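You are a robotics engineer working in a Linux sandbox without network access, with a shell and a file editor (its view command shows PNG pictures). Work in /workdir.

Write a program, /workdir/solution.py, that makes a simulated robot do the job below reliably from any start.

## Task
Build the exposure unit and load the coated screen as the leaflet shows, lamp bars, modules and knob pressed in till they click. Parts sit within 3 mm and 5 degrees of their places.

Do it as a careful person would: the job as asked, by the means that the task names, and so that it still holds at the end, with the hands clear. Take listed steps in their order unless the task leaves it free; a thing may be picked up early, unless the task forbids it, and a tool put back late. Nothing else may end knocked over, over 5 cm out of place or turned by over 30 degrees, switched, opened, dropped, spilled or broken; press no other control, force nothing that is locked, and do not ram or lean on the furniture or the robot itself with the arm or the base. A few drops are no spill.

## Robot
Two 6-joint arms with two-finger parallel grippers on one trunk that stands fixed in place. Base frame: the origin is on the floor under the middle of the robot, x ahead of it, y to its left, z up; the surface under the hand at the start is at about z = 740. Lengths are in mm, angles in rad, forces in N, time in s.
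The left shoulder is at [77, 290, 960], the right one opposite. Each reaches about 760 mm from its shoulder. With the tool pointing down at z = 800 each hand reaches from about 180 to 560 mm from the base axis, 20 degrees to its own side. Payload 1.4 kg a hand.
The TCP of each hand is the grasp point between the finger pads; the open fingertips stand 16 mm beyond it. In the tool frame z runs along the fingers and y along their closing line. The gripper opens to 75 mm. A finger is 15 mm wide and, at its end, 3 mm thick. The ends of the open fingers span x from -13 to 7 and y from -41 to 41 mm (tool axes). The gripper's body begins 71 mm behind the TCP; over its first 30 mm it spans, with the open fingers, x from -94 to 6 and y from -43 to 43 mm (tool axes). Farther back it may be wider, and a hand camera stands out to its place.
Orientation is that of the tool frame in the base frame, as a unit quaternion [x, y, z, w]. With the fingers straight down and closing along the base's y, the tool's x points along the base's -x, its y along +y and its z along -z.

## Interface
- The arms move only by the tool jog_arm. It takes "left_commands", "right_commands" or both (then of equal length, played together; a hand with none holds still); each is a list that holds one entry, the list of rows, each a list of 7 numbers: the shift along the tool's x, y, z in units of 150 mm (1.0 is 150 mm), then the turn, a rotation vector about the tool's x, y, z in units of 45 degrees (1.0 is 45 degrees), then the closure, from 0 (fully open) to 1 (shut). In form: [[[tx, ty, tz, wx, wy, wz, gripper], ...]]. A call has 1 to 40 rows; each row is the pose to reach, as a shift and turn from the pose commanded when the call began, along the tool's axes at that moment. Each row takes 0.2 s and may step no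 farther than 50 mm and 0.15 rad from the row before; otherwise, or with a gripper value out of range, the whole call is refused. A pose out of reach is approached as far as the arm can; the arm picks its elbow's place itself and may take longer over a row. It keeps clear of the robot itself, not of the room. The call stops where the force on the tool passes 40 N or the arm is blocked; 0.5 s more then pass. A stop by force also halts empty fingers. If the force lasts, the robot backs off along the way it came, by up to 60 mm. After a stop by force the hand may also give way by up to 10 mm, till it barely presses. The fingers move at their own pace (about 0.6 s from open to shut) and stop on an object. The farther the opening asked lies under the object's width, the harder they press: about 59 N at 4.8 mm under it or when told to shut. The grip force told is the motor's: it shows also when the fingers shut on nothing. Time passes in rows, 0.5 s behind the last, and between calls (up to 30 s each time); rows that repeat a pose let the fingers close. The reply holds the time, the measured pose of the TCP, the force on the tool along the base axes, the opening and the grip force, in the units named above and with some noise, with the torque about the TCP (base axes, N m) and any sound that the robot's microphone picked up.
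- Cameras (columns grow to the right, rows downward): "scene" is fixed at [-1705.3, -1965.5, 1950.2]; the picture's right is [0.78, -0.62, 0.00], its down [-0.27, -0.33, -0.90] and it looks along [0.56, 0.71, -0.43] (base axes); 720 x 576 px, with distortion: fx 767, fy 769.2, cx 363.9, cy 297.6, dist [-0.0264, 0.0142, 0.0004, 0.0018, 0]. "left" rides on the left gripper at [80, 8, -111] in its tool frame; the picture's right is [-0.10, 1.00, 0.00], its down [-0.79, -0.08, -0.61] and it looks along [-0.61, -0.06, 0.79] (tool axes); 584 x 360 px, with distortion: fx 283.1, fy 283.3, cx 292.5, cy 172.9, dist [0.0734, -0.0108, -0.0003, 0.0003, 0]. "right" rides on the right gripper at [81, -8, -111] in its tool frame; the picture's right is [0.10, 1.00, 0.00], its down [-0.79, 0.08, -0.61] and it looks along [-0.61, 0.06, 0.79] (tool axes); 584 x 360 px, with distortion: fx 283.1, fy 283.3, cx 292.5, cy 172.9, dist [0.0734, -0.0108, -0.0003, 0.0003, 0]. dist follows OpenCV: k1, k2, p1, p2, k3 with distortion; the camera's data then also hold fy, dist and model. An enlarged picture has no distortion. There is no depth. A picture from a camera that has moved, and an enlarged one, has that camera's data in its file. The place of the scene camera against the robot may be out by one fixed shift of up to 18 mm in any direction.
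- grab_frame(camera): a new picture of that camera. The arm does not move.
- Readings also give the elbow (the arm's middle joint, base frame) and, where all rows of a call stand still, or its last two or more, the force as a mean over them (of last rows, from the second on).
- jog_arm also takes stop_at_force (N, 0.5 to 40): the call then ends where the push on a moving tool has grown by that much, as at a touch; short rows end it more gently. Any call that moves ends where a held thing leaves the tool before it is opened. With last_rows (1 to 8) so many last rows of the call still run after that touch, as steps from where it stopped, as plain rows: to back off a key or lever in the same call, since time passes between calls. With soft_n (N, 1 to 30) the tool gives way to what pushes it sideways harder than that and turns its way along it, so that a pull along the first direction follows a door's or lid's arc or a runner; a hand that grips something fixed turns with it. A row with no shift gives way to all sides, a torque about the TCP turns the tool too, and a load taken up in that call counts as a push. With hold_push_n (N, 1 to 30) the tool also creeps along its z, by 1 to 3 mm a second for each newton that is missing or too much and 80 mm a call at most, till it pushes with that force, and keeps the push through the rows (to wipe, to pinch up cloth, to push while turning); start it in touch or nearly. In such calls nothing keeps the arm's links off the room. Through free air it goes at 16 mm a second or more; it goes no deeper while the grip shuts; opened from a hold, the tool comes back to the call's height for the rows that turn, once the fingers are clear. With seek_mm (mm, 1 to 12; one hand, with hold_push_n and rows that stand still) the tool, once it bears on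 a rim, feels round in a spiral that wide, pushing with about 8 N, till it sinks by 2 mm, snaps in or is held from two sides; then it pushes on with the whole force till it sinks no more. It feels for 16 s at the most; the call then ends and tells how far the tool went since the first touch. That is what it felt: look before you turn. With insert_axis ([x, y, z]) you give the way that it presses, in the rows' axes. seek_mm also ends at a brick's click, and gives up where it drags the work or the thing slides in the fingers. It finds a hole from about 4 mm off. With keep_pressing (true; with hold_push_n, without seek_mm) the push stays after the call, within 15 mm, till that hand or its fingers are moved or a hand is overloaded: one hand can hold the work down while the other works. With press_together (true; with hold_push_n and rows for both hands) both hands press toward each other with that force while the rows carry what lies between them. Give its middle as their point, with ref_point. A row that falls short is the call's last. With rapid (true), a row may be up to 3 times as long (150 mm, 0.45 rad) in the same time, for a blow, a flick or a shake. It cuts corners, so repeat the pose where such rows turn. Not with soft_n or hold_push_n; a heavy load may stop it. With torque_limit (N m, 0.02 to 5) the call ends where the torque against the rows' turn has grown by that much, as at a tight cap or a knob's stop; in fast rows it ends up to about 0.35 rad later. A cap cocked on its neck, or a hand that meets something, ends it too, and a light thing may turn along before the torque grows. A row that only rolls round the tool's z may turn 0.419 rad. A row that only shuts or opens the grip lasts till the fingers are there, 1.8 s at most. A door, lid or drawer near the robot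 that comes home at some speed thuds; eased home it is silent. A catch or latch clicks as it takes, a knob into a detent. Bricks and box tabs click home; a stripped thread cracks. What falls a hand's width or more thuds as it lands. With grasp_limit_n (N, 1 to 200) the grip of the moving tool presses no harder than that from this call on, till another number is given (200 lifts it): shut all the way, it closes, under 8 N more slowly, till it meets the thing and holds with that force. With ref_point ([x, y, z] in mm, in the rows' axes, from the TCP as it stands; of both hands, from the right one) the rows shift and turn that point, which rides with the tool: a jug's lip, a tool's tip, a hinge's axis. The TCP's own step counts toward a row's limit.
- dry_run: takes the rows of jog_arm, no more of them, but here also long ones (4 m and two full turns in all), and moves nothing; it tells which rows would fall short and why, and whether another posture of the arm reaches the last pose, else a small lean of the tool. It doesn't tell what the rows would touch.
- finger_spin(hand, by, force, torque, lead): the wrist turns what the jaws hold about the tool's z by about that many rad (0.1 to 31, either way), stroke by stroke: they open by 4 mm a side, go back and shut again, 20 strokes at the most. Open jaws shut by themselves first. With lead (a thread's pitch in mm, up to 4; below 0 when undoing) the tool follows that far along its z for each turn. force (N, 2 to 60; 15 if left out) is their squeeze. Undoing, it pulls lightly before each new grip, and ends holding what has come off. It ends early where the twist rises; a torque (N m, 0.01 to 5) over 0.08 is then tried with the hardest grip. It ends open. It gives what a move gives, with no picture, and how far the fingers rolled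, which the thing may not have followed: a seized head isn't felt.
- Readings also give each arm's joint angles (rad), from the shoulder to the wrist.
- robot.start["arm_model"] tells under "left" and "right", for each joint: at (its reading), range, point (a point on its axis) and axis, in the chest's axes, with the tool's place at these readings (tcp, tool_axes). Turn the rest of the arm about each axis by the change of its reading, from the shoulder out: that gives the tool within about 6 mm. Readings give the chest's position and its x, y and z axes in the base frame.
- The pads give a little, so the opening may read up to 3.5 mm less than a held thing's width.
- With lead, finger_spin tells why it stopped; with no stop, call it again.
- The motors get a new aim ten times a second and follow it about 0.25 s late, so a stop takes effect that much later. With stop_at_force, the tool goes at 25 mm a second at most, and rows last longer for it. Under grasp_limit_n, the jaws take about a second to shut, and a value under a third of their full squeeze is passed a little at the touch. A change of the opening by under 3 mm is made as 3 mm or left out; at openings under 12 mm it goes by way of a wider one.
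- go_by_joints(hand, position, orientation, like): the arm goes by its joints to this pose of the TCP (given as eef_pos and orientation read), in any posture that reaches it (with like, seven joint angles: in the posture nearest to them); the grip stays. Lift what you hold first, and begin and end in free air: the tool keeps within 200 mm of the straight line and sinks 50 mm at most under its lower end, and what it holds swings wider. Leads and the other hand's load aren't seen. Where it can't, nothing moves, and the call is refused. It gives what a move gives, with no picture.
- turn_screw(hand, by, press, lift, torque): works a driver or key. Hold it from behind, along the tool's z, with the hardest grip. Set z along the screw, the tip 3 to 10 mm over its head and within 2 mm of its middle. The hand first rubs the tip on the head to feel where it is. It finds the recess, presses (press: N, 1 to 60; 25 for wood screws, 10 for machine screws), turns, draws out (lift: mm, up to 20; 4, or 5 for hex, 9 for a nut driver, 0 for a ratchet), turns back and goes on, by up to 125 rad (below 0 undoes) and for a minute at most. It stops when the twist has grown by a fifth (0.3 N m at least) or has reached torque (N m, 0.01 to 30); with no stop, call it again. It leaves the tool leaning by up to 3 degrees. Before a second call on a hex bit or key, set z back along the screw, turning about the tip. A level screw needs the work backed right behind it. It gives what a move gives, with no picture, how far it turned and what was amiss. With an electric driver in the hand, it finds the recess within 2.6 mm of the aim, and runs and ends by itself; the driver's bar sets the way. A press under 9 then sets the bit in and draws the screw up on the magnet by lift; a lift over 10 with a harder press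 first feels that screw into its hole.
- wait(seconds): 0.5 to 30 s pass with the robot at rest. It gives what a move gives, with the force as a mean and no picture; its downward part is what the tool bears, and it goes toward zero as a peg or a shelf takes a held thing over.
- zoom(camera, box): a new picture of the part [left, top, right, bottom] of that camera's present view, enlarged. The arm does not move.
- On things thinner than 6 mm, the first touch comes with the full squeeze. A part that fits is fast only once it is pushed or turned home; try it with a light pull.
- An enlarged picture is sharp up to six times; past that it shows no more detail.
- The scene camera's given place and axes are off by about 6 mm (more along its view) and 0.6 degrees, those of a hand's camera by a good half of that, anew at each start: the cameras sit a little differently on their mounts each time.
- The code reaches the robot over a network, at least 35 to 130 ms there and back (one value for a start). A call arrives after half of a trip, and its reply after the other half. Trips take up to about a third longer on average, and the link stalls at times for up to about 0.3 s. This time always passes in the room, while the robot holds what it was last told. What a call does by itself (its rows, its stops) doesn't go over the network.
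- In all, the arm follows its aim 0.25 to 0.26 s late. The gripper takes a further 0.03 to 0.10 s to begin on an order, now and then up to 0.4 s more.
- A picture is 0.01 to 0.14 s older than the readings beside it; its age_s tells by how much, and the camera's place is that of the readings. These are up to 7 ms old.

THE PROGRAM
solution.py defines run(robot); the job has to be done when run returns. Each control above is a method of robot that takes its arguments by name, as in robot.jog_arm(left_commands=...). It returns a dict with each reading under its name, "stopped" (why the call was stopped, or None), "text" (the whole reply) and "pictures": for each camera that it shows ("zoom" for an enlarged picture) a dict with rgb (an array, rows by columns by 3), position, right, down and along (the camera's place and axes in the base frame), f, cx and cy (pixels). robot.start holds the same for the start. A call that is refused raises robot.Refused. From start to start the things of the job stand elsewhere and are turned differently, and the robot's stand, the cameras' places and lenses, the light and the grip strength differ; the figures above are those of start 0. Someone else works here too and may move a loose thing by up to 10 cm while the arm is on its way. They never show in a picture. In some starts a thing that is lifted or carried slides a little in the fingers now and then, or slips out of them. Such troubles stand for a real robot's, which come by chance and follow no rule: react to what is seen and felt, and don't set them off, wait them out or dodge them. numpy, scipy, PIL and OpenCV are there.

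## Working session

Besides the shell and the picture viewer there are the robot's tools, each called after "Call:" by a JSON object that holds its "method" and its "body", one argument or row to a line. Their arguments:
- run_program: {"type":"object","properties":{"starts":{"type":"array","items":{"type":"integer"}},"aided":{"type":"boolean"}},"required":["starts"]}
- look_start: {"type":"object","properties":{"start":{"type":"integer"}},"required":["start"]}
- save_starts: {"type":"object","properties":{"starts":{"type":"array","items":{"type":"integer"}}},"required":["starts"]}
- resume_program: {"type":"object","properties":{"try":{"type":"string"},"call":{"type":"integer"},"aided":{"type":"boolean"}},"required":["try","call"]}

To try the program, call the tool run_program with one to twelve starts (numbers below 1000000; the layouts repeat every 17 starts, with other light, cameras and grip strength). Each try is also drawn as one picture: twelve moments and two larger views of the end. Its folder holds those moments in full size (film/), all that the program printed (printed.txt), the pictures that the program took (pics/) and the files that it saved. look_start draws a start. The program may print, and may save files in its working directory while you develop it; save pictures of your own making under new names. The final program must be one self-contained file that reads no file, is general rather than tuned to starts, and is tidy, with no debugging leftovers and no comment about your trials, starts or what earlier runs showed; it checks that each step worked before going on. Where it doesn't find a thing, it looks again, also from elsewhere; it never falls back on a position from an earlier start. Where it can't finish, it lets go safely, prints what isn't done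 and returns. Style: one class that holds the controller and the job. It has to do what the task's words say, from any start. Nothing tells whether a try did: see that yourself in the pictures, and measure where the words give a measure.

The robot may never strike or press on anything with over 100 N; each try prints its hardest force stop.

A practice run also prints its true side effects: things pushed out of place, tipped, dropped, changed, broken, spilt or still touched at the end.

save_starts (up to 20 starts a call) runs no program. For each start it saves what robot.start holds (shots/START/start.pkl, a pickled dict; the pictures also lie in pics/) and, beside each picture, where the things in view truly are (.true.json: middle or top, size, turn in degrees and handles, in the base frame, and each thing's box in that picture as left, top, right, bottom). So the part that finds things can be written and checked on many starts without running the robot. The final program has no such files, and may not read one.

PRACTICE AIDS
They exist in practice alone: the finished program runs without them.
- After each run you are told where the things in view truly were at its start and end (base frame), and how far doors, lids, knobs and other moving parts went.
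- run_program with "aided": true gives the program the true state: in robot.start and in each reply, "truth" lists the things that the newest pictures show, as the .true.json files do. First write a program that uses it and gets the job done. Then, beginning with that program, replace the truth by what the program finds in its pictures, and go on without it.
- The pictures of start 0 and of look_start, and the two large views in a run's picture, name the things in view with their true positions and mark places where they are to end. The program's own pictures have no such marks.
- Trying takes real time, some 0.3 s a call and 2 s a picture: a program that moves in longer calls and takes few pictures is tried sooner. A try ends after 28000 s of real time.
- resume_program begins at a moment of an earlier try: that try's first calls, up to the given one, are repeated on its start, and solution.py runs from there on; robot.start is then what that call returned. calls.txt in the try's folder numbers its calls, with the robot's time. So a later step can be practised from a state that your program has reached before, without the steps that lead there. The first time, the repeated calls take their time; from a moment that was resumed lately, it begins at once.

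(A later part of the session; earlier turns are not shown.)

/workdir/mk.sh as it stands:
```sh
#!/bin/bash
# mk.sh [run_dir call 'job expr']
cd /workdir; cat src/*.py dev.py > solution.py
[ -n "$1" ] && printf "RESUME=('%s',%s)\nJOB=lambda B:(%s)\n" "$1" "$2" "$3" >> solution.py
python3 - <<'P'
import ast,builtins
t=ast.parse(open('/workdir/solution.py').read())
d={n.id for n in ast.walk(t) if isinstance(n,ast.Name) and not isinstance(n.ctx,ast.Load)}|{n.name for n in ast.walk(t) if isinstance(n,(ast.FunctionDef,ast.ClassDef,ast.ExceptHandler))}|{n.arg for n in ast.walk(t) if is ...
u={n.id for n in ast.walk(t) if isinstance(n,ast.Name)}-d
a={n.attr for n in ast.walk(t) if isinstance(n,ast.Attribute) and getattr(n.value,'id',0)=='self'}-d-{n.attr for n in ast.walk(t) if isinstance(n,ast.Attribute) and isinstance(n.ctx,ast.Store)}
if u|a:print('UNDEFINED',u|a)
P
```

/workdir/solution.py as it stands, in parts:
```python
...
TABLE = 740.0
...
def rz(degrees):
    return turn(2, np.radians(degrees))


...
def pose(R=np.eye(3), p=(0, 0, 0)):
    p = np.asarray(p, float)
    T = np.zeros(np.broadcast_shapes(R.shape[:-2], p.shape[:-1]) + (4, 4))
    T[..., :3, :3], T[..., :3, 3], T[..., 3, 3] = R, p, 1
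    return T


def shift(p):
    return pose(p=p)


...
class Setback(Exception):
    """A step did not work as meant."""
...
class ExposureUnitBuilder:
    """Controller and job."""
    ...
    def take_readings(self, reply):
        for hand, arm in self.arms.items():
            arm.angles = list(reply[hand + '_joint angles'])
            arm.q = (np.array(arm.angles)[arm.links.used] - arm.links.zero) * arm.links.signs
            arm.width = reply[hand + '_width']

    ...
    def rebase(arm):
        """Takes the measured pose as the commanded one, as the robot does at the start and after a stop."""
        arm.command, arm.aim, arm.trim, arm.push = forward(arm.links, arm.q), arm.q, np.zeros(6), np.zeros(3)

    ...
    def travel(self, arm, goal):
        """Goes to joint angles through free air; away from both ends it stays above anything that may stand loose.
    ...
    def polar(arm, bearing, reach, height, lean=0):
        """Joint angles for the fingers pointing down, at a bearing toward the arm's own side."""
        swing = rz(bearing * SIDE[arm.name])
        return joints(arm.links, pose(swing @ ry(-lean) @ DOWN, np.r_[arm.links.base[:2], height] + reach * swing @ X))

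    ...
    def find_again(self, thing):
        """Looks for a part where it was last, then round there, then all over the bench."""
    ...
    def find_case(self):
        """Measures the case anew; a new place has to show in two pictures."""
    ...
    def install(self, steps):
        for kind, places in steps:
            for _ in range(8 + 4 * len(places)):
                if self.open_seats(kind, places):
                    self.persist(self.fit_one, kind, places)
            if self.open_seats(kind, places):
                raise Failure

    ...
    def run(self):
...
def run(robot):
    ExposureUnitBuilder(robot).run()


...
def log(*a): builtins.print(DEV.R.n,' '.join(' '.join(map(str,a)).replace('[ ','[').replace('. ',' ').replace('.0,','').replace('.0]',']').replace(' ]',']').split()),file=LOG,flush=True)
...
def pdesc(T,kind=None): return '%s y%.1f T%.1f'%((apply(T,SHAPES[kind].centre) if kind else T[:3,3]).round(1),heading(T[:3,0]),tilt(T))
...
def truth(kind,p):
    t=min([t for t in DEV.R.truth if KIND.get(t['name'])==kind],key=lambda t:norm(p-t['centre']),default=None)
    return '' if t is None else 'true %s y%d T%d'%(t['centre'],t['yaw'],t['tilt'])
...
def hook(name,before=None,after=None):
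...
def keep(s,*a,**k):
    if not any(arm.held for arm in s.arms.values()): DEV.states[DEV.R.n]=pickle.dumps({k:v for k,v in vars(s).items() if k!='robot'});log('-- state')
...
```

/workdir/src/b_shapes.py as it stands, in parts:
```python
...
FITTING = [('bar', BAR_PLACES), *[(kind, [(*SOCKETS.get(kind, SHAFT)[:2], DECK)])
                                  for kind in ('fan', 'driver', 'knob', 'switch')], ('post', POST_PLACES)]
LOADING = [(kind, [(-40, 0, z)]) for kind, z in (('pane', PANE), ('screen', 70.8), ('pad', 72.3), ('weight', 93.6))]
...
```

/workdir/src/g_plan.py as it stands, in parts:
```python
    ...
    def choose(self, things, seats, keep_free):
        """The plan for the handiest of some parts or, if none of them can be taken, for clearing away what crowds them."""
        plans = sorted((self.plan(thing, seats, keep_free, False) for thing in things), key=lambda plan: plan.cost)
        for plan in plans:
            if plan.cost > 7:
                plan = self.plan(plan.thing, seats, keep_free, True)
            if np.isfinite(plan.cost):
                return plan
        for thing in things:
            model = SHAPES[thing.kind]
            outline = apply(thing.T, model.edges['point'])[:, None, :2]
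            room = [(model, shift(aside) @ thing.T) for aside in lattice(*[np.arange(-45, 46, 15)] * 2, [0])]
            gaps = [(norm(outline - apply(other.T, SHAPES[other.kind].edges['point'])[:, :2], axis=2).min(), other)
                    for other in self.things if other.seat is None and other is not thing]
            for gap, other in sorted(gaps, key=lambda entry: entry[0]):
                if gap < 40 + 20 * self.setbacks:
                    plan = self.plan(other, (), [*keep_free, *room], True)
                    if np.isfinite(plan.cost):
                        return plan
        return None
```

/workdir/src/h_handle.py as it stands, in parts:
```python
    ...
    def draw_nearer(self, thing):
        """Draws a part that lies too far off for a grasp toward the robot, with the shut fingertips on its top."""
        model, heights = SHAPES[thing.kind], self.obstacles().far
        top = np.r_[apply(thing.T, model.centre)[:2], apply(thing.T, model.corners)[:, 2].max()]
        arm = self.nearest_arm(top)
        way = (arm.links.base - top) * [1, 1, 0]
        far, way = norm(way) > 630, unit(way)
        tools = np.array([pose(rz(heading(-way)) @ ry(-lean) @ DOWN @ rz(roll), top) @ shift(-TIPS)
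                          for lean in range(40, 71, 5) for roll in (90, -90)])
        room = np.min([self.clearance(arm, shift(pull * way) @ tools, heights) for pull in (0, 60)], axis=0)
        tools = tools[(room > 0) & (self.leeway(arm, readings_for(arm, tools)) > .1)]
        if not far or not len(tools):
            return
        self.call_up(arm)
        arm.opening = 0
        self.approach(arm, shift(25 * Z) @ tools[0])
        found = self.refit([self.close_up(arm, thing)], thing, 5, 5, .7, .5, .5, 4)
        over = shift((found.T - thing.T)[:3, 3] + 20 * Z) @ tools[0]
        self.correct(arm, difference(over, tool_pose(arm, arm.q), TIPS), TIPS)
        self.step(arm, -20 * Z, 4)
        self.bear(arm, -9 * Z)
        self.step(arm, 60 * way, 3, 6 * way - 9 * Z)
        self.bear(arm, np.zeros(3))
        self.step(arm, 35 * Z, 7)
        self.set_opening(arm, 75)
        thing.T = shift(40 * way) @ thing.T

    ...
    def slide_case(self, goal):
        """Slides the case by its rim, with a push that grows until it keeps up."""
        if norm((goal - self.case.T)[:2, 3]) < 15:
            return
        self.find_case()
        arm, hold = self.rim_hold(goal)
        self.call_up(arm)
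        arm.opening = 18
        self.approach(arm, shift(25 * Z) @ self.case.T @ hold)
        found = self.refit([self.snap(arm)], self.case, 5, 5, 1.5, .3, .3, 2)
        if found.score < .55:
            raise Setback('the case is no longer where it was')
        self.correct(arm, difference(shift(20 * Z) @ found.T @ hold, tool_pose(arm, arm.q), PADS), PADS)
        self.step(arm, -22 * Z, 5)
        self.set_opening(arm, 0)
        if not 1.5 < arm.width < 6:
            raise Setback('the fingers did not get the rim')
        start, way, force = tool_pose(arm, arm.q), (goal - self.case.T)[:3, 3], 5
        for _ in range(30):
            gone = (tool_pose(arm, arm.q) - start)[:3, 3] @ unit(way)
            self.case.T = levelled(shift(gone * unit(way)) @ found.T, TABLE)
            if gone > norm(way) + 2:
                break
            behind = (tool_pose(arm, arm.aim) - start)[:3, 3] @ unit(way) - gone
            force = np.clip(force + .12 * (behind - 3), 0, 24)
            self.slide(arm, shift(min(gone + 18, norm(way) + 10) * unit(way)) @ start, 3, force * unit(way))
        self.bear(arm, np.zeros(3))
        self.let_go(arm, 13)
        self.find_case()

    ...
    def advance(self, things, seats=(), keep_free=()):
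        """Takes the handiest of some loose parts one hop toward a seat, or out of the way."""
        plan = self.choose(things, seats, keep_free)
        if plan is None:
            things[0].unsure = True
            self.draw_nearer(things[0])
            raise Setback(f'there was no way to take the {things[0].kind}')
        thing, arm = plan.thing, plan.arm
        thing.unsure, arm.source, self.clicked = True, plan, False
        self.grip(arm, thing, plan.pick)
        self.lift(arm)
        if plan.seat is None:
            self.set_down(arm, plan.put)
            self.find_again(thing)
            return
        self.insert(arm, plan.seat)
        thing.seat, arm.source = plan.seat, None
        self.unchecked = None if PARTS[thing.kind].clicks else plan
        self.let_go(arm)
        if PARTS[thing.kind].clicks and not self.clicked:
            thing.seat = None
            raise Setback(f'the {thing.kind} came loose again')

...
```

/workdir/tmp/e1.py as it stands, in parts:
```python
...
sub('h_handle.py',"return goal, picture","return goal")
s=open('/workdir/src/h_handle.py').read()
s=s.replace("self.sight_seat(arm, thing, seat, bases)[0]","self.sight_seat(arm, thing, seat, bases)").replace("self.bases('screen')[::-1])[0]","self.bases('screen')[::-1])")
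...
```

View /workdir/runs/060_start529/film.png

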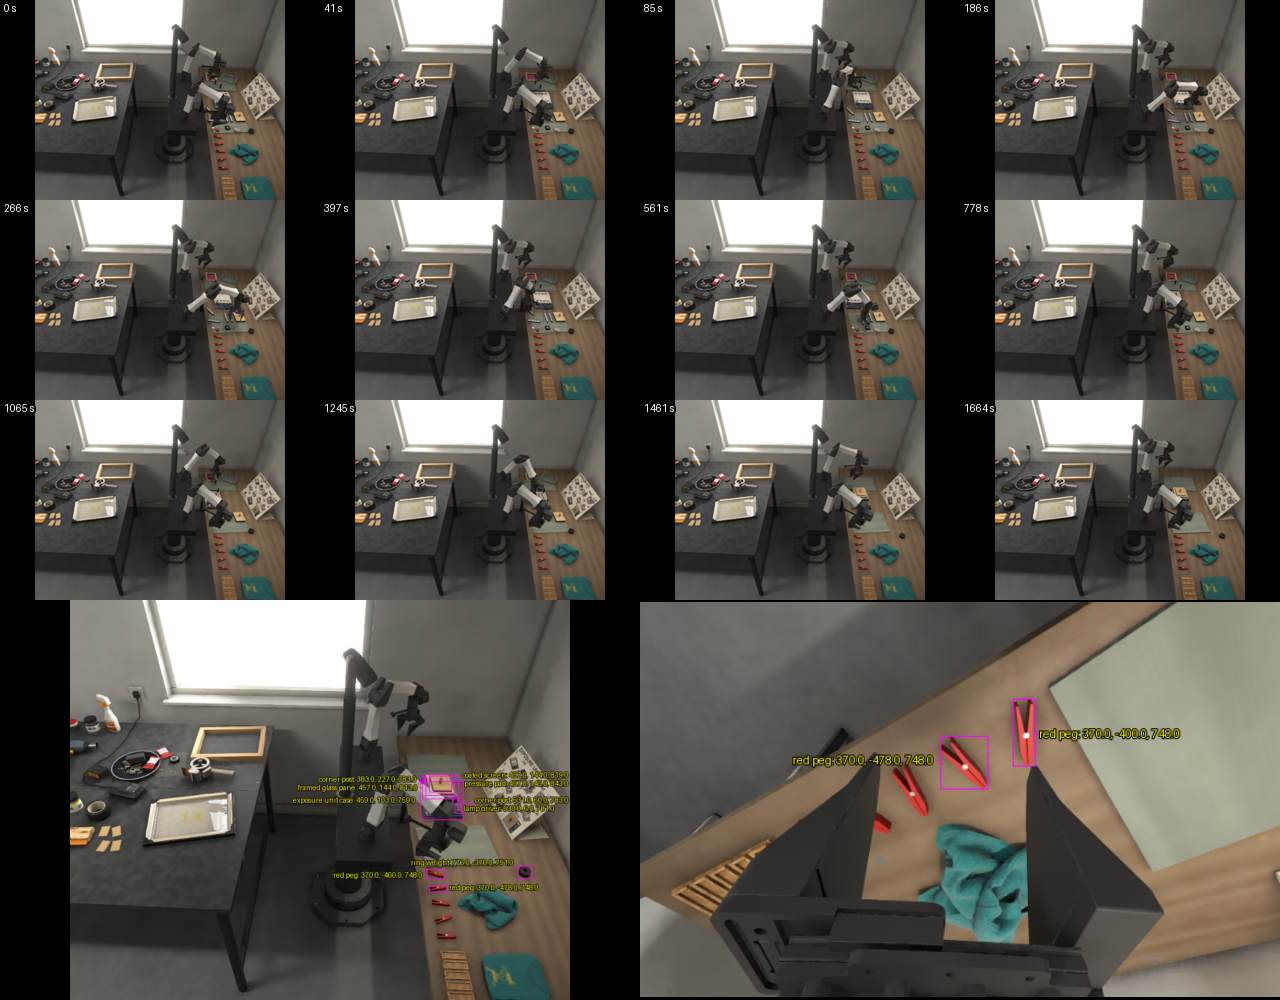

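```bash
cd /workdir; sed -n 195,288p src/b_shapes.py; cat > setup_far.txt <<'E'
def setup(B):
    B.take_readings(DEV.R.start)
    for arm in B.arms.values():
        B.rebase(arm);arm.astray=True;arm.opening=75
    B.things=[Record(kind=k,T=np.eye(4),seat=shift(p),unsure=False) for k,ps in FITTING+LOADING[:3] for p in ps]
    B.case.T=pose(rz(-88),(459,103,TABLE));B.loading=True
    for arm in B.arms.values(): B.travel(arm,B.polar(arm,35,260,965))
    w=Record(kind='weight',T=shift((776,-370,TABLE)),seat=None,unsure=False);B.things.append(w)
    B.find_case();B.find_again(w);keep(B)
    ExposureUnitBuilder.build=lambda B:B.install(LOADING[3:])
    B.run()
hook('draw_nearer',lambda s,t:log('draw',pdesc(t.T,t.kind)),lambda s,r,t:log('drawn',pdesc(t.T,t.kind),truth(t.kind,t.T[:3,3])))
E
./mk.sh 061_start529 72 "setup(B)"; cat setup_far.txt >> solution.py
```

```text
PURPLE, WHITE = ((-1.6, .5), (0, .65), (.2, 1.5)), ((.15, 2), (-.04, .16), (-.02, .3))
BLACK, GREY = ((-3, -.35), (-.045, .17), (-.08, .17)), ((-.9, 2), (-.03, .12), (.02, .22))
PLY, CREAM = ((-.1, 2), (-.03, .35), (-.45, -.06)), ((-.35, 2), (.02, .14), (-.07, .1))
SHEEN = ((-.35, .1), (0, .09), (.025, .12))


def traits(colours, period, entry, grips, count=1, lying=(), clicks=False, weight=.2):
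    """period: the turn after which it looks the same (0: round); entry: how far it slides into its place;
    grips: (closing axis, width, middle of the pads); lying: other ways in which it is looked for."""
    return Record(colours=colours, period=period, entry=entry, grips=grips, count=count, lying=lying, clicks=clicks,
                  weight=weight)


def across(axis, width, *heights, along=0):
    return [(axis, width, (along, 0, height)) for height in heights]


def by_rim(x, y, *heights):
    return [grip for z in heights for grip in (('x', 14, (x, 0, z)), ('y', 14, (0, y, z)))]


PARTS = {
    'screen': traits([PINK, PLY], 180, 9, by_rim(70, 55, 15.5, 17, 18.5), weight=1),
    'pane': traits([GREY], 180, 7.3, by_rim(86, 71, 8.5, 10.5), weight=2.7),
    'pad': traits([PLY, BLACK, WHITE], 180, 17,
                  [*across('any', 14.5, 48), ('z', 20.7, PAD_PLATE + 48 * X), ('z', 20.7, PAD_PLATE + 33 * Y)], weight=.7),
    'bar': traits([PURPLE, WHITE], 180, 6.6, [*across('y', 14, .5, 10, 12.5), ('z', 15.4, (0, -10, 7.7))], 4, [rx(90)], True),
    'weight': traits([BLACK, SHEEN], 0, 41.3, across('y', 52, 12), weight=3),
    'fan': traits([BLACK], 90, 5.5, across('y', 40, 9.5, 12.5, 15.5, 18.5) + across('y', 40, 10, 14, along=8), clicks=True),
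    'switch': traits([RED], 90, 5.5, across('y', 24, 11, 14.5, 18), 1, [rx(90)], True),
    'driver': traits([GREY, CREAM], 180, 5.5,
                     across('y', 30, 12, 17.5) + across('x', 50, 12, 17.5) + across('y', 30, 13, 19, along=12), clicks=True),
    'knob': traits([CREAM, WHITE], 0, 11, across('y', 21.8, 9, 11.5), 1, [rx(90)], True),
    'post': traits([BLACK, SHEEN], 0, 23, across('y', 16, 32, 46) + across('z', 63, 31.5), 4, [rx(90), rx(52), rx(36)]),
}

# The leaflet's steps: a kind of part and its places in the case's frame.
FITTING = [('bar', BAR_PLACES), *[(kind, [(*SOCKETS.get(kind, SHAFT)[:2], DECK)])
                                  for kind in ('fan', 'driver', 'knob', 'switch')], ('post', POST_PLACES)]
LOADING = [(kind, [(-40, 0, z)]) for kind, z in (('pane', PANE), ('screen', 70.8), ('pad', 72.3), ('weight', 93.6))]
HOVER = 4


def resting(model, R):
    """Poses with these turns that have the model's middle over the origin and its lowest point level with it."""
    T = pose(R, -R @ model.centre)
    T[..., 2, 3] -= apply(T, model.corners)[..., 2].min(-1)
    return T


def rests(kind, cell):
    """Every way that a part may lie, turned in steps that move its corners by about two cells."""
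    model, part = SHAPES[kind], PARTS[kind]
    step = min(15, 4 * cell / norm(model.size) / DEG)
    turns = [rz(np.arange(0, part.period or 1, step))] + [rz(np.arange(0, 360, step)) @ R for R in part.lying]
    return resting(model, np.concatenate(turns))


def turnovers(kind):
    """The ways in which a part can be put on another face and still fill about the same room."""
    model, turns = SHAPES[kind], [rx(90), rx(-90), rx(180), ry(90), ry(-90)]
    middle = PAD_PLATE if kind == 'pad' else model.centre
    return [about(middle, R) for R in turns if np.abs(np.abs(R @ model.size) - model.size).max() < 6]


def crossings(model, points, eye):
    """Which bodies each ray from a point to the eye passes, and how far along it leaves them."""
    start = points.astype(np.float32) @ model.planes[:, :3].T + model.planes[:, 3]
    change = model.planes[:, :3] @ eye.astype(np.float32) + model.planes[:, 3] - start
    share = -start / np.where(change == 0, 1e-6, change)
    enter = np.maximum.reduceat(np.where(change < 0, share, -9), model.first, axis=1)
    leave = np.minimum.reduceat(np.where(change >= 0, share, 9), model.first, axis=1)
    return (enter < leave) & (enter < 1), leave


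def outline(model, eye):
    """The edge points that show from an eye in the model's frame: points, outward normals, indices."""
    edges = model.edges
    view = unit(eye - edges['point'])
    front, back = (edges['face'] * view).sum(1), (edges['other'] * view).sum(1)
    index = np.flatnonzero(np.where(edges['sort'] == MARKING, front > .15,
                                    (edges['sort'] == FLANK) | ((front > 0) != (back > 0))))
    edges = edges[index]
    marking, flank = (edges['sort'] == MARKING)[:, None], (edges['sort'] == FLANK)[:, None]
    radius, corner = edges['radius'][:, None], edges['face'] + edges['other']
    normal = unit(np.cross(edges['along'], view[index]))
    normal *= np.where((normal * np.where(marking, edges['other'], corner)).sum(1) < 0, -1, 1)[:, None]
    probe = edges['point'] + np.where(marking, .1 * edges['face'], (radius * flank + .15) * normal)
    passed, leave = crossings(model, probe, eye)
    alike = (model.materials == edges['material'][:, None]) & ~marking
    shown = ~(passed & ((leave > .004) | alike)).any(1)
    return (edges['point'] + radius * (normal - corner))[shown], normal[shown], index[shown]


UNDEFINED {'setup'}
```

Call:
{"method": "resume_program", "body": {
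  "try": "060_start529",
  "call": 1015,
  "aided": true
}}

```text
start 529: the program ran to its end; ended at 1845 s after 115 calls; force stops 0; side effects: none; picture: runs/062_start529/film.png
truly, at the start (base frame, mm): exposure unit case middle [490.0, 104.0, 759.0], turned -89.0 degrees; corner post middle [311.0, 461.0, 771.0], turned 98.0 degrees; corner post middle [453.0, 388.0, 780.0], turned -59.0 degrees; corner post middle [343.0, 234.0, 748.0], turned 0.0 degrees; corner post middle [499.0, 310.0, 780.0], turned -92.0 degrees; framed glass pane middle [626.0, 487.0, 755.0], turned 155.0 degrees; coated screen middle [419.0, 506.0, 758.0], turned 90.0 degrees; pressure pad middle [610.0, -150.0, 780.0], turned -84.0 degrees; ring weight middle [687.0, -323.0, 758.0], turned -16.0 degrees; lamp bar middle [526.0, -159.0, 757.0], turned -84.0 degrees; lamp bar middle [482.0, -163.0, 757.0], turned -84.0 degrees; lamp bar middle [335.0, -79.0, 754.0], turned -60.0 degrees; lamp bar middle [356.0, -218.0, 757.0], turned -8.0 degrees; lamp driver middle [554.0, -324.0, 764.0], turned -25.0 degrees; cooling fan middle [474.0, -294.0, 758.0], turned -84.0 degrees; switch module middle [376.0, -327.0, 760.0], turned -176.0 degrees
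truly, at the end (base frame, mm): exposure unit case middle [459.0, 103.0, 759.0], turned -88.0 degrees; corner post middle [525.0, 232.0, 783.0], turned -80.0 degrees; corner post middle [389.0, 55.0, 783.0], turned 104.0 degrees; corner post middle [531.0, 60.0, 783.0], turned -157.0 degrees; corner post middle [383.0, 227.0, 783.0], turned 95.0 degrees; framed glass pane middle [457.0, 144.0, 813.0], turned 92.0 degrees; coated screen middle [458.0, 144.0, 819.0], turned -88.0 degrees; pressure pad middle [457.0, 143.0, 843.0], turned 93.0 degrees; ring weight middle [457.0, 143.0, 845.0], turned 39.0 degrees; lamp bar middle [511.0, 145.0, 760.0], turned -88.0 degrees; lamp bar middle [475.0, 144.0, 760.0], turned -88.0 degrees; lamp bar middle [439.0, 143.0, 760.0], turned -88.0 degrees; lamp driver middle [530.0, 6.0, 781.0], turned -88.0 degrees; cooling fan middle [474.0, 4.0, 775.0], turned 2.0 degrees; timer knob middle [401.0, -21.0, 776.0], turned -28.0 degrees; red peg middle [370.0, -400.0, 748.0], turned -20.0 degrees
The unit is built and the screen is loaded.
```

```bash
cd /workdir; cat runs/062_start529/log.txt | cut -c1-190
```

```text
85 case [449.5 101.7 740] y-88.2 T0.0 true [459 103 759] y-88 T0
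85 find_again
92 inspect weight 1.00 [766.7 -375.9 751.9] y-8.6 T0.0 true [776 -370 751] y-26 T0
92 -- state
92 -- state
92 draw [766.7 -375.9 751.9] y-8.6 T0.0
96 refit weight 0.99 n103 [-1.4 1.3 -0.1 0.3 0.3 -1.2]
96 correct [-1.2 0.8 -5.7 -0.1 0.3 -0.1]
99 bear -9 [750.13 -376.01 765.71] F [-1 0 10]
101 bear 0 [690.36 -366.06 772.64] F [-5 1 2]
103 drawn [726.9 -371.7 751.9] y-8.6 T0.0 true [715 -360 751] y-18 T0
103 SETBACK in fit_one there was no way to take the weight
103 PRINT Trying again, as there was no way to take the weight.
106 case [444.3 100.8 740] y-88.7 T0.0 true [459 103 759] y-88 T0
106 find_again
113 inspect weight 1.00 [705.1 -366.2 751.8] y-3.6 T0.0 true [715 -360 751] y-18 T0
113 -- state
113 plan weight 13.8 r@[699 -366 759] tilt44 ask0 m16 -> r@[350 -158 767] tilt45 ask0 m16 STAGE
116 refit weight 1.00 n85 [-0.3 0.9 0.1 0.1 0 -0]
116 correct [0.1 -0.3 1.8 0 -0.2 0.2]
121 shut w 48.0 want 52.0 at [699.1 -365.2 759.1] truth true [713 -360 751] y-27 T0
122 grasp1 1.00 n53 [2.8 -0.1 -2.6 0.1 0.1 -0.1]
122 picked weight w 48.0 sag [0.4 0.9 1.4 -0 -0.1 0.1]
124 set_down
131 find_again
137 inspect weight 0.98 [357.3 -150.9 761.1] y-11.8 T0.0 true [369 -147 760] y29 T0
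137 -- state
137 plan weight 1.8 l@[359 -149 771] tilt15 ask0 m16 -> l@[445 143 854] tilt14 ask0 m8
141 refit weight 0.74 n86 [-0.1 0.1 1 -0.1 -0.1 0]
141 correct [0.5 1.4 0.7 0.1 0 0.1]
145 shut w 48.0 want 52.0 at [358.2 -147.4 769.6] truth true [368 -147 760] y32 T0
146 grasp1 0.86 n63 [0.5 0 0.1 0 0.1 0]
146 picked weight w 48.0 sag [-0.9 0.2 -1.9 -0.1 0.1 0.1]
148 insert
152 refit case 0.94 n147 [4.4 -0.1 1.1 -0.2 0.1 0.4]
152 see 0.95 [-3 -0.9 57.5 -0.1 -0.7 -0.3] true [454 143 901] y38 T1
154 see 0.92 [-1.2 -0.4 44.9 0 0.3 -0.3] true [456 144 888] y38 T0
156 see 0.95 [0.3 0.5 44.2 0 0 0.1] true [458 144 888] y38 T0
156 lined
158 see 0.95 [0.3 0.7 33.7 -0 0.1 0.1] true [458 144 877] y38 T0
159 see 0.95 [0.3 0.7 33.7 -0 0.1 0.1] true [458 144 877] y38 T0
161 see 0.96 [0.1 0.9 26.5 -0.1 0.1 0.1] true [457 145 870] y38 T0
163 see 0.97 [0.9 0.9 15.7 -0.1 0.1 0.2] true [458 145 859] y38 T0
165 see 0.99 [-0.1 1 6.2 -0.1 0.1 0.3] true [457 145 849] y39 T0
168 see 1.00 [0.9 0.7 0.9 -0.1 0 0.4] true [458 144 845] y39 T0
173 see 1.00 [-0.7 -1.5 0.9 0 0.1 0.1] true [457 142 845] y38 T0
178 see 1.00 [-0.1 -0.5 0.9 -0.1 0.1 0.2] true [457 143 845] y39 T0
186 stack screen [-0 -0.] true [-1 0.4] pad [1.1 0.1] true [-0 -0.6] weight [0.6 0 0] true [-0 -0.6] 1.00
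187 PRINT The unit is built and the screen is loaded.
187 end; cpu 10
```

View /workdir/runs/062_start529/film.png

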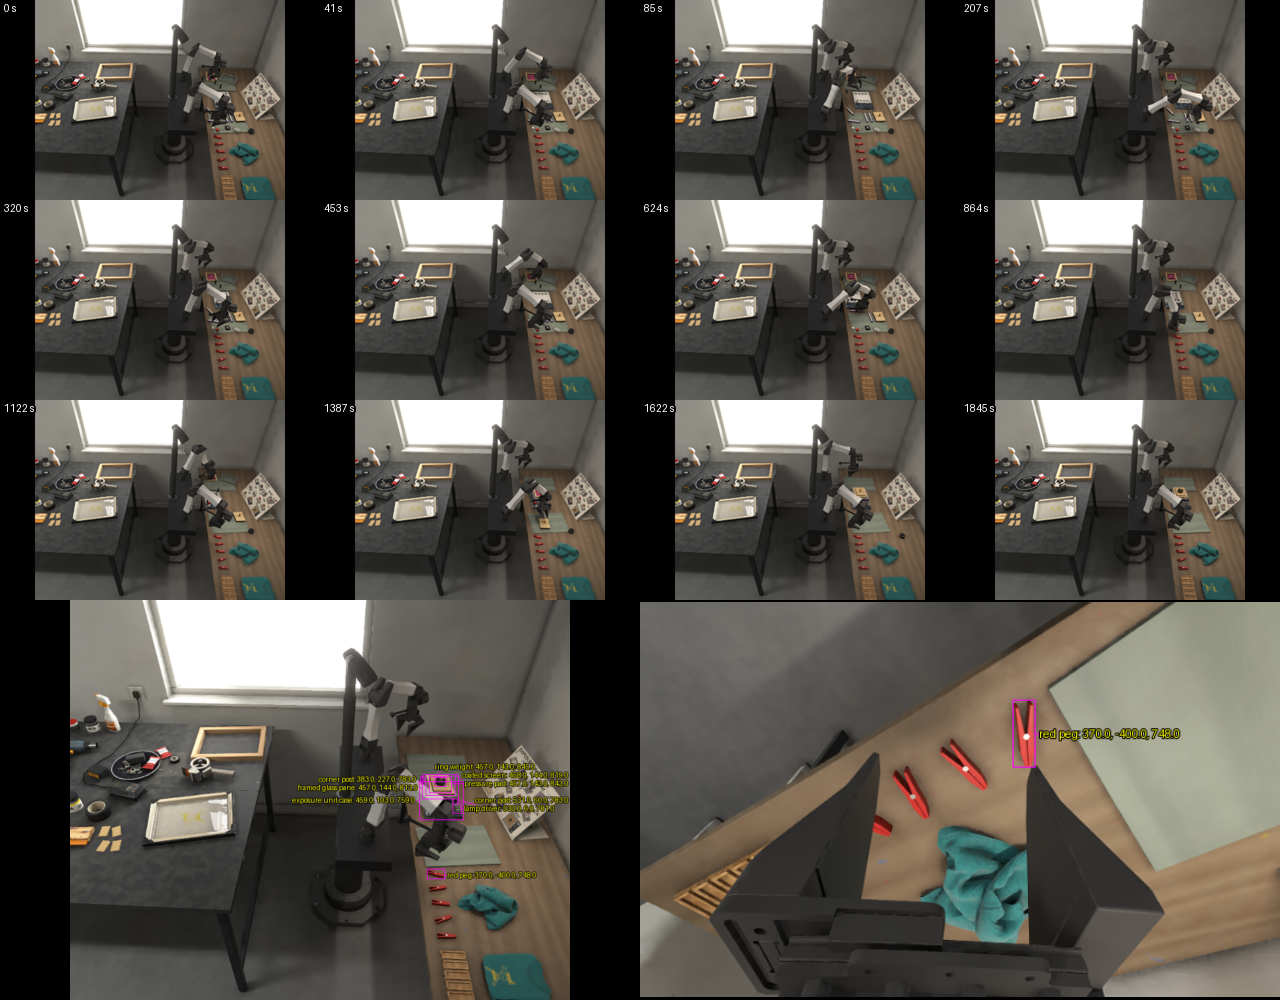

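```bash
cd /workdir; python3 - <<'P'
import re
p='src/h_handle.py';s=open(p).read()
def sub(a,b):
    global s
    assert s.count(a)==1,a
    s=s.replace(a,b)
sub('''        plan = self.choose(things, seats, keep_free)
        if plan is None:
            things[0].unsure = True
            self.draw_nearer(things[0])
            raise Setback(f'there was no way to take the {things[0].kind}')
        thing, arm = plan.thing, plan.arm
''','''        things[0].unsure = True
        plan = self.choose(things, seats, keep_free)
        if plan is None:
            self.draw_nearer(things[0])
            raise Setback(f'there was no way to take the {things[0].kind}')
        thing, arm, things[0].unsure = plan.thing, plan.arm, False
''')
sub('''        """Draws a part that lies too far off for a grasp toward the robot, with the shut fingertips on its top."""
''','''        """Draws a part that lies too far off for a grasp toward the robot, with the shut fingertips on its top.

        Glass and mesh are not pressed on."""
''')
sub('''        if not far or not len(tools):
            return
''','''        if not far or not len(tools) or thing.kind in ('pane', 'screen'):
            return
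''')
sub('''        over = shift((found.T - thing.T)[:3, 3] + 20 * Z) @ tools[0]
''','''        if found.score < .55:
            raise Setback(f'the {thing.kind} is no longer where it was')
        over = shift((found.T - thing.T)[:3, 3] + 20 * Z) @ tools[0]
''')
open(p,'w').write(s)
p='src/g_plan.py';s=open(p).read()
sub('''        """The plan for the handiest of some parts or, if none of them can be taken, for clearing away what crowds them."""
''','''        """The plan for the handiest of some parts or, failing that, for clearing away what crowds them; else None."""
''')
open(p,'w').write(s)
P
./mk.sh; cat src/*.py > solution.py; python3 -c "import ast;ast.parse(open('solution.py').read())"; cp solution.py old/solution_063.py; mkdir -p old/v063; cp src/*.py old/v063/; diff old/solution_059.py solution.py; cat last.py prepane.py
```

```text
742c742
< PADS = 9 * Z
---
> PADS, TIPS = 9 * Z, 16 * Z
1521c1521
<         """The plan for the handiest of some parts or, if none of them can be taken, for clearing away what crowds them."""
---
>         """The plan for the handiest of some parts or, failing that, for clearing away what crowds them; else None."""
1539c1539
<         raise Setback(f'there is no way to take the {things[0].kind}')
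---
>         return None
1665a1666,1696
>     def draw_nearer(self, thing):
>         """Draws a part that lies too far off for a grasp toward the robot, with the shut fingertips on its top.
> 
>         Glass and mesh are not pressed on."""
>         model, heights = SHAPES[thing.kind], self.obstacles().far
>         top = np.r_[apply(thing.T, model.centre)[:2], apply(thing.T, model.corners)[:, 2].max()]
>         arm = self.nearest_arm(top)
>         way = (arm.links.base - top) * [1, 1, 0]
>         far, way = norm(way) > 630, unit(way)
>         tools = np.array([pose(rz(heading(-way)) @ ry(-lean) @ DOWN @ rz(roll), top) @ shift(-TIPS)
>                           for lean in range(40, 71, 5) for roll in (90, -90)])
>         room = np.min([self.clearance(arm, shift(pull * way) @ tools, heights) for pull in (0, 60)], axis=0)
>         tools = tools[(room > 0) & (self.leeway(arm, readings_for(arm, tools)) > .1)]
>         if not far or not len(tools) or thing.kind in ('pane', 'screen'):
>             return
>         self.call_up(arm)
>         arm.opening = 0
>         self.approach(arm, shift(25 * Z) @ tools[0])
>         found = self.refit([self.close_up(arm, thing)], thing, 5, 5, .7, .5, .5, 4)
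>         if found.score < .55:
>             raise Setback(f'the {thing.kind} is no longer where it was')
>         over = shift((found.T - thing.T)[:3, 3] + 20 * Z) @ tools[0]
>         self.correct(arm, difference(over, tool_pose(arm, arm.q), TIPS), TIPS)
>         self.step(arm, -20 * Z, 4)
>         self.bear(arm, -9 * Z)
>         self.step(arm, 60 * way, 3, 6 * way - 9 * Z)
>         self.bear(arm, np.zeros(3))
>         self.step(arm, 35 * Z, 7)
>         self.set_opening(arm, 75)
>         thing.T = shift(40 * way) @ thing.T
> 
1950a1982,1984
>         if plan is None:
>             self.draw_nearer(things[0])
>             raise Setback(f'there was no way to take the {things[0].kind}')
import sys,glob,cv2,numpy as np
run=sys.argv[1]; starts=sys.argv[2].split(','); rows=[]
for s in starts:
    fs=sorted(glob.glob(f'runs/{run}_start{s}/pics/*zoom.png'),key=lambda f:int(f.split('/')[-1].split('_')[0]))[-3:]
    ims=[cv2.resize(cv2.imread(f),(520,320),interpolation=cv2.INTER_AREA) for f in fs]
    cv2.putText(ims[0],s,(5,22),0,.8,(0,255,255),2); rows.append(np.hstack(ims))
cv2.imwrite(sys.argv[3],np.vstack(rows))
"""picks, per run, the late picture with most purple bar pixels (before the screen goes on)"""
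import sys,glob,cv2,numpy as np
run=sys.argv[1]; ims=[]
for s in sys.argv[2].split(','):
    fs=sorted(glob.glob(f'runs/{run}_start{s}/pics/*zoom.png'),key=lambda f:int(f.split('/')[-1].split('_')[0]))
    best=(-1,None)
    for f in fs[int(len(fs)*.6):int(len(fs)*.92)]:
        im=cv2.imread(f); h=cv2.cvtColor(im,cv2.COLOR_BGR2HSV)
        p=((h[...,0]>122)&(h[...,0]<142)&(h[...,1]>90)).sum(); r=(((h[...,0]<5)|(h[...,0]>176))&(h[...,1]>140)&(h[...,2]>100)).sum()
        pink=((h[...,0]>155)&(h[...,0]<175)&(h[...,1]>120)).sum()
        sc=min(p,6000)*(150<r<4000)*(pink<300)+int(f.split('/')[-1].split('_')[0])*8*(p>1500)*(150<r<4000)*(pink<300)
        if sc>best[0]: best=(sc,f)
    im=cv2.resize(cv2.imread(best[1]),(520,320),interpolation=cv2.INTER_AREA); cv2.putText(im,s+' '+best[1].split('/')[-1][:4],(5,22),0,.7,(0,255,255),2); ims.append(im)
while len(ims)%3: ims.append(ims[0]*0)
cv2.imwrite('m.png',np.vstack([np.hstack(ims[k:k+3]) for k in range(0,len(ims),3)]))
```

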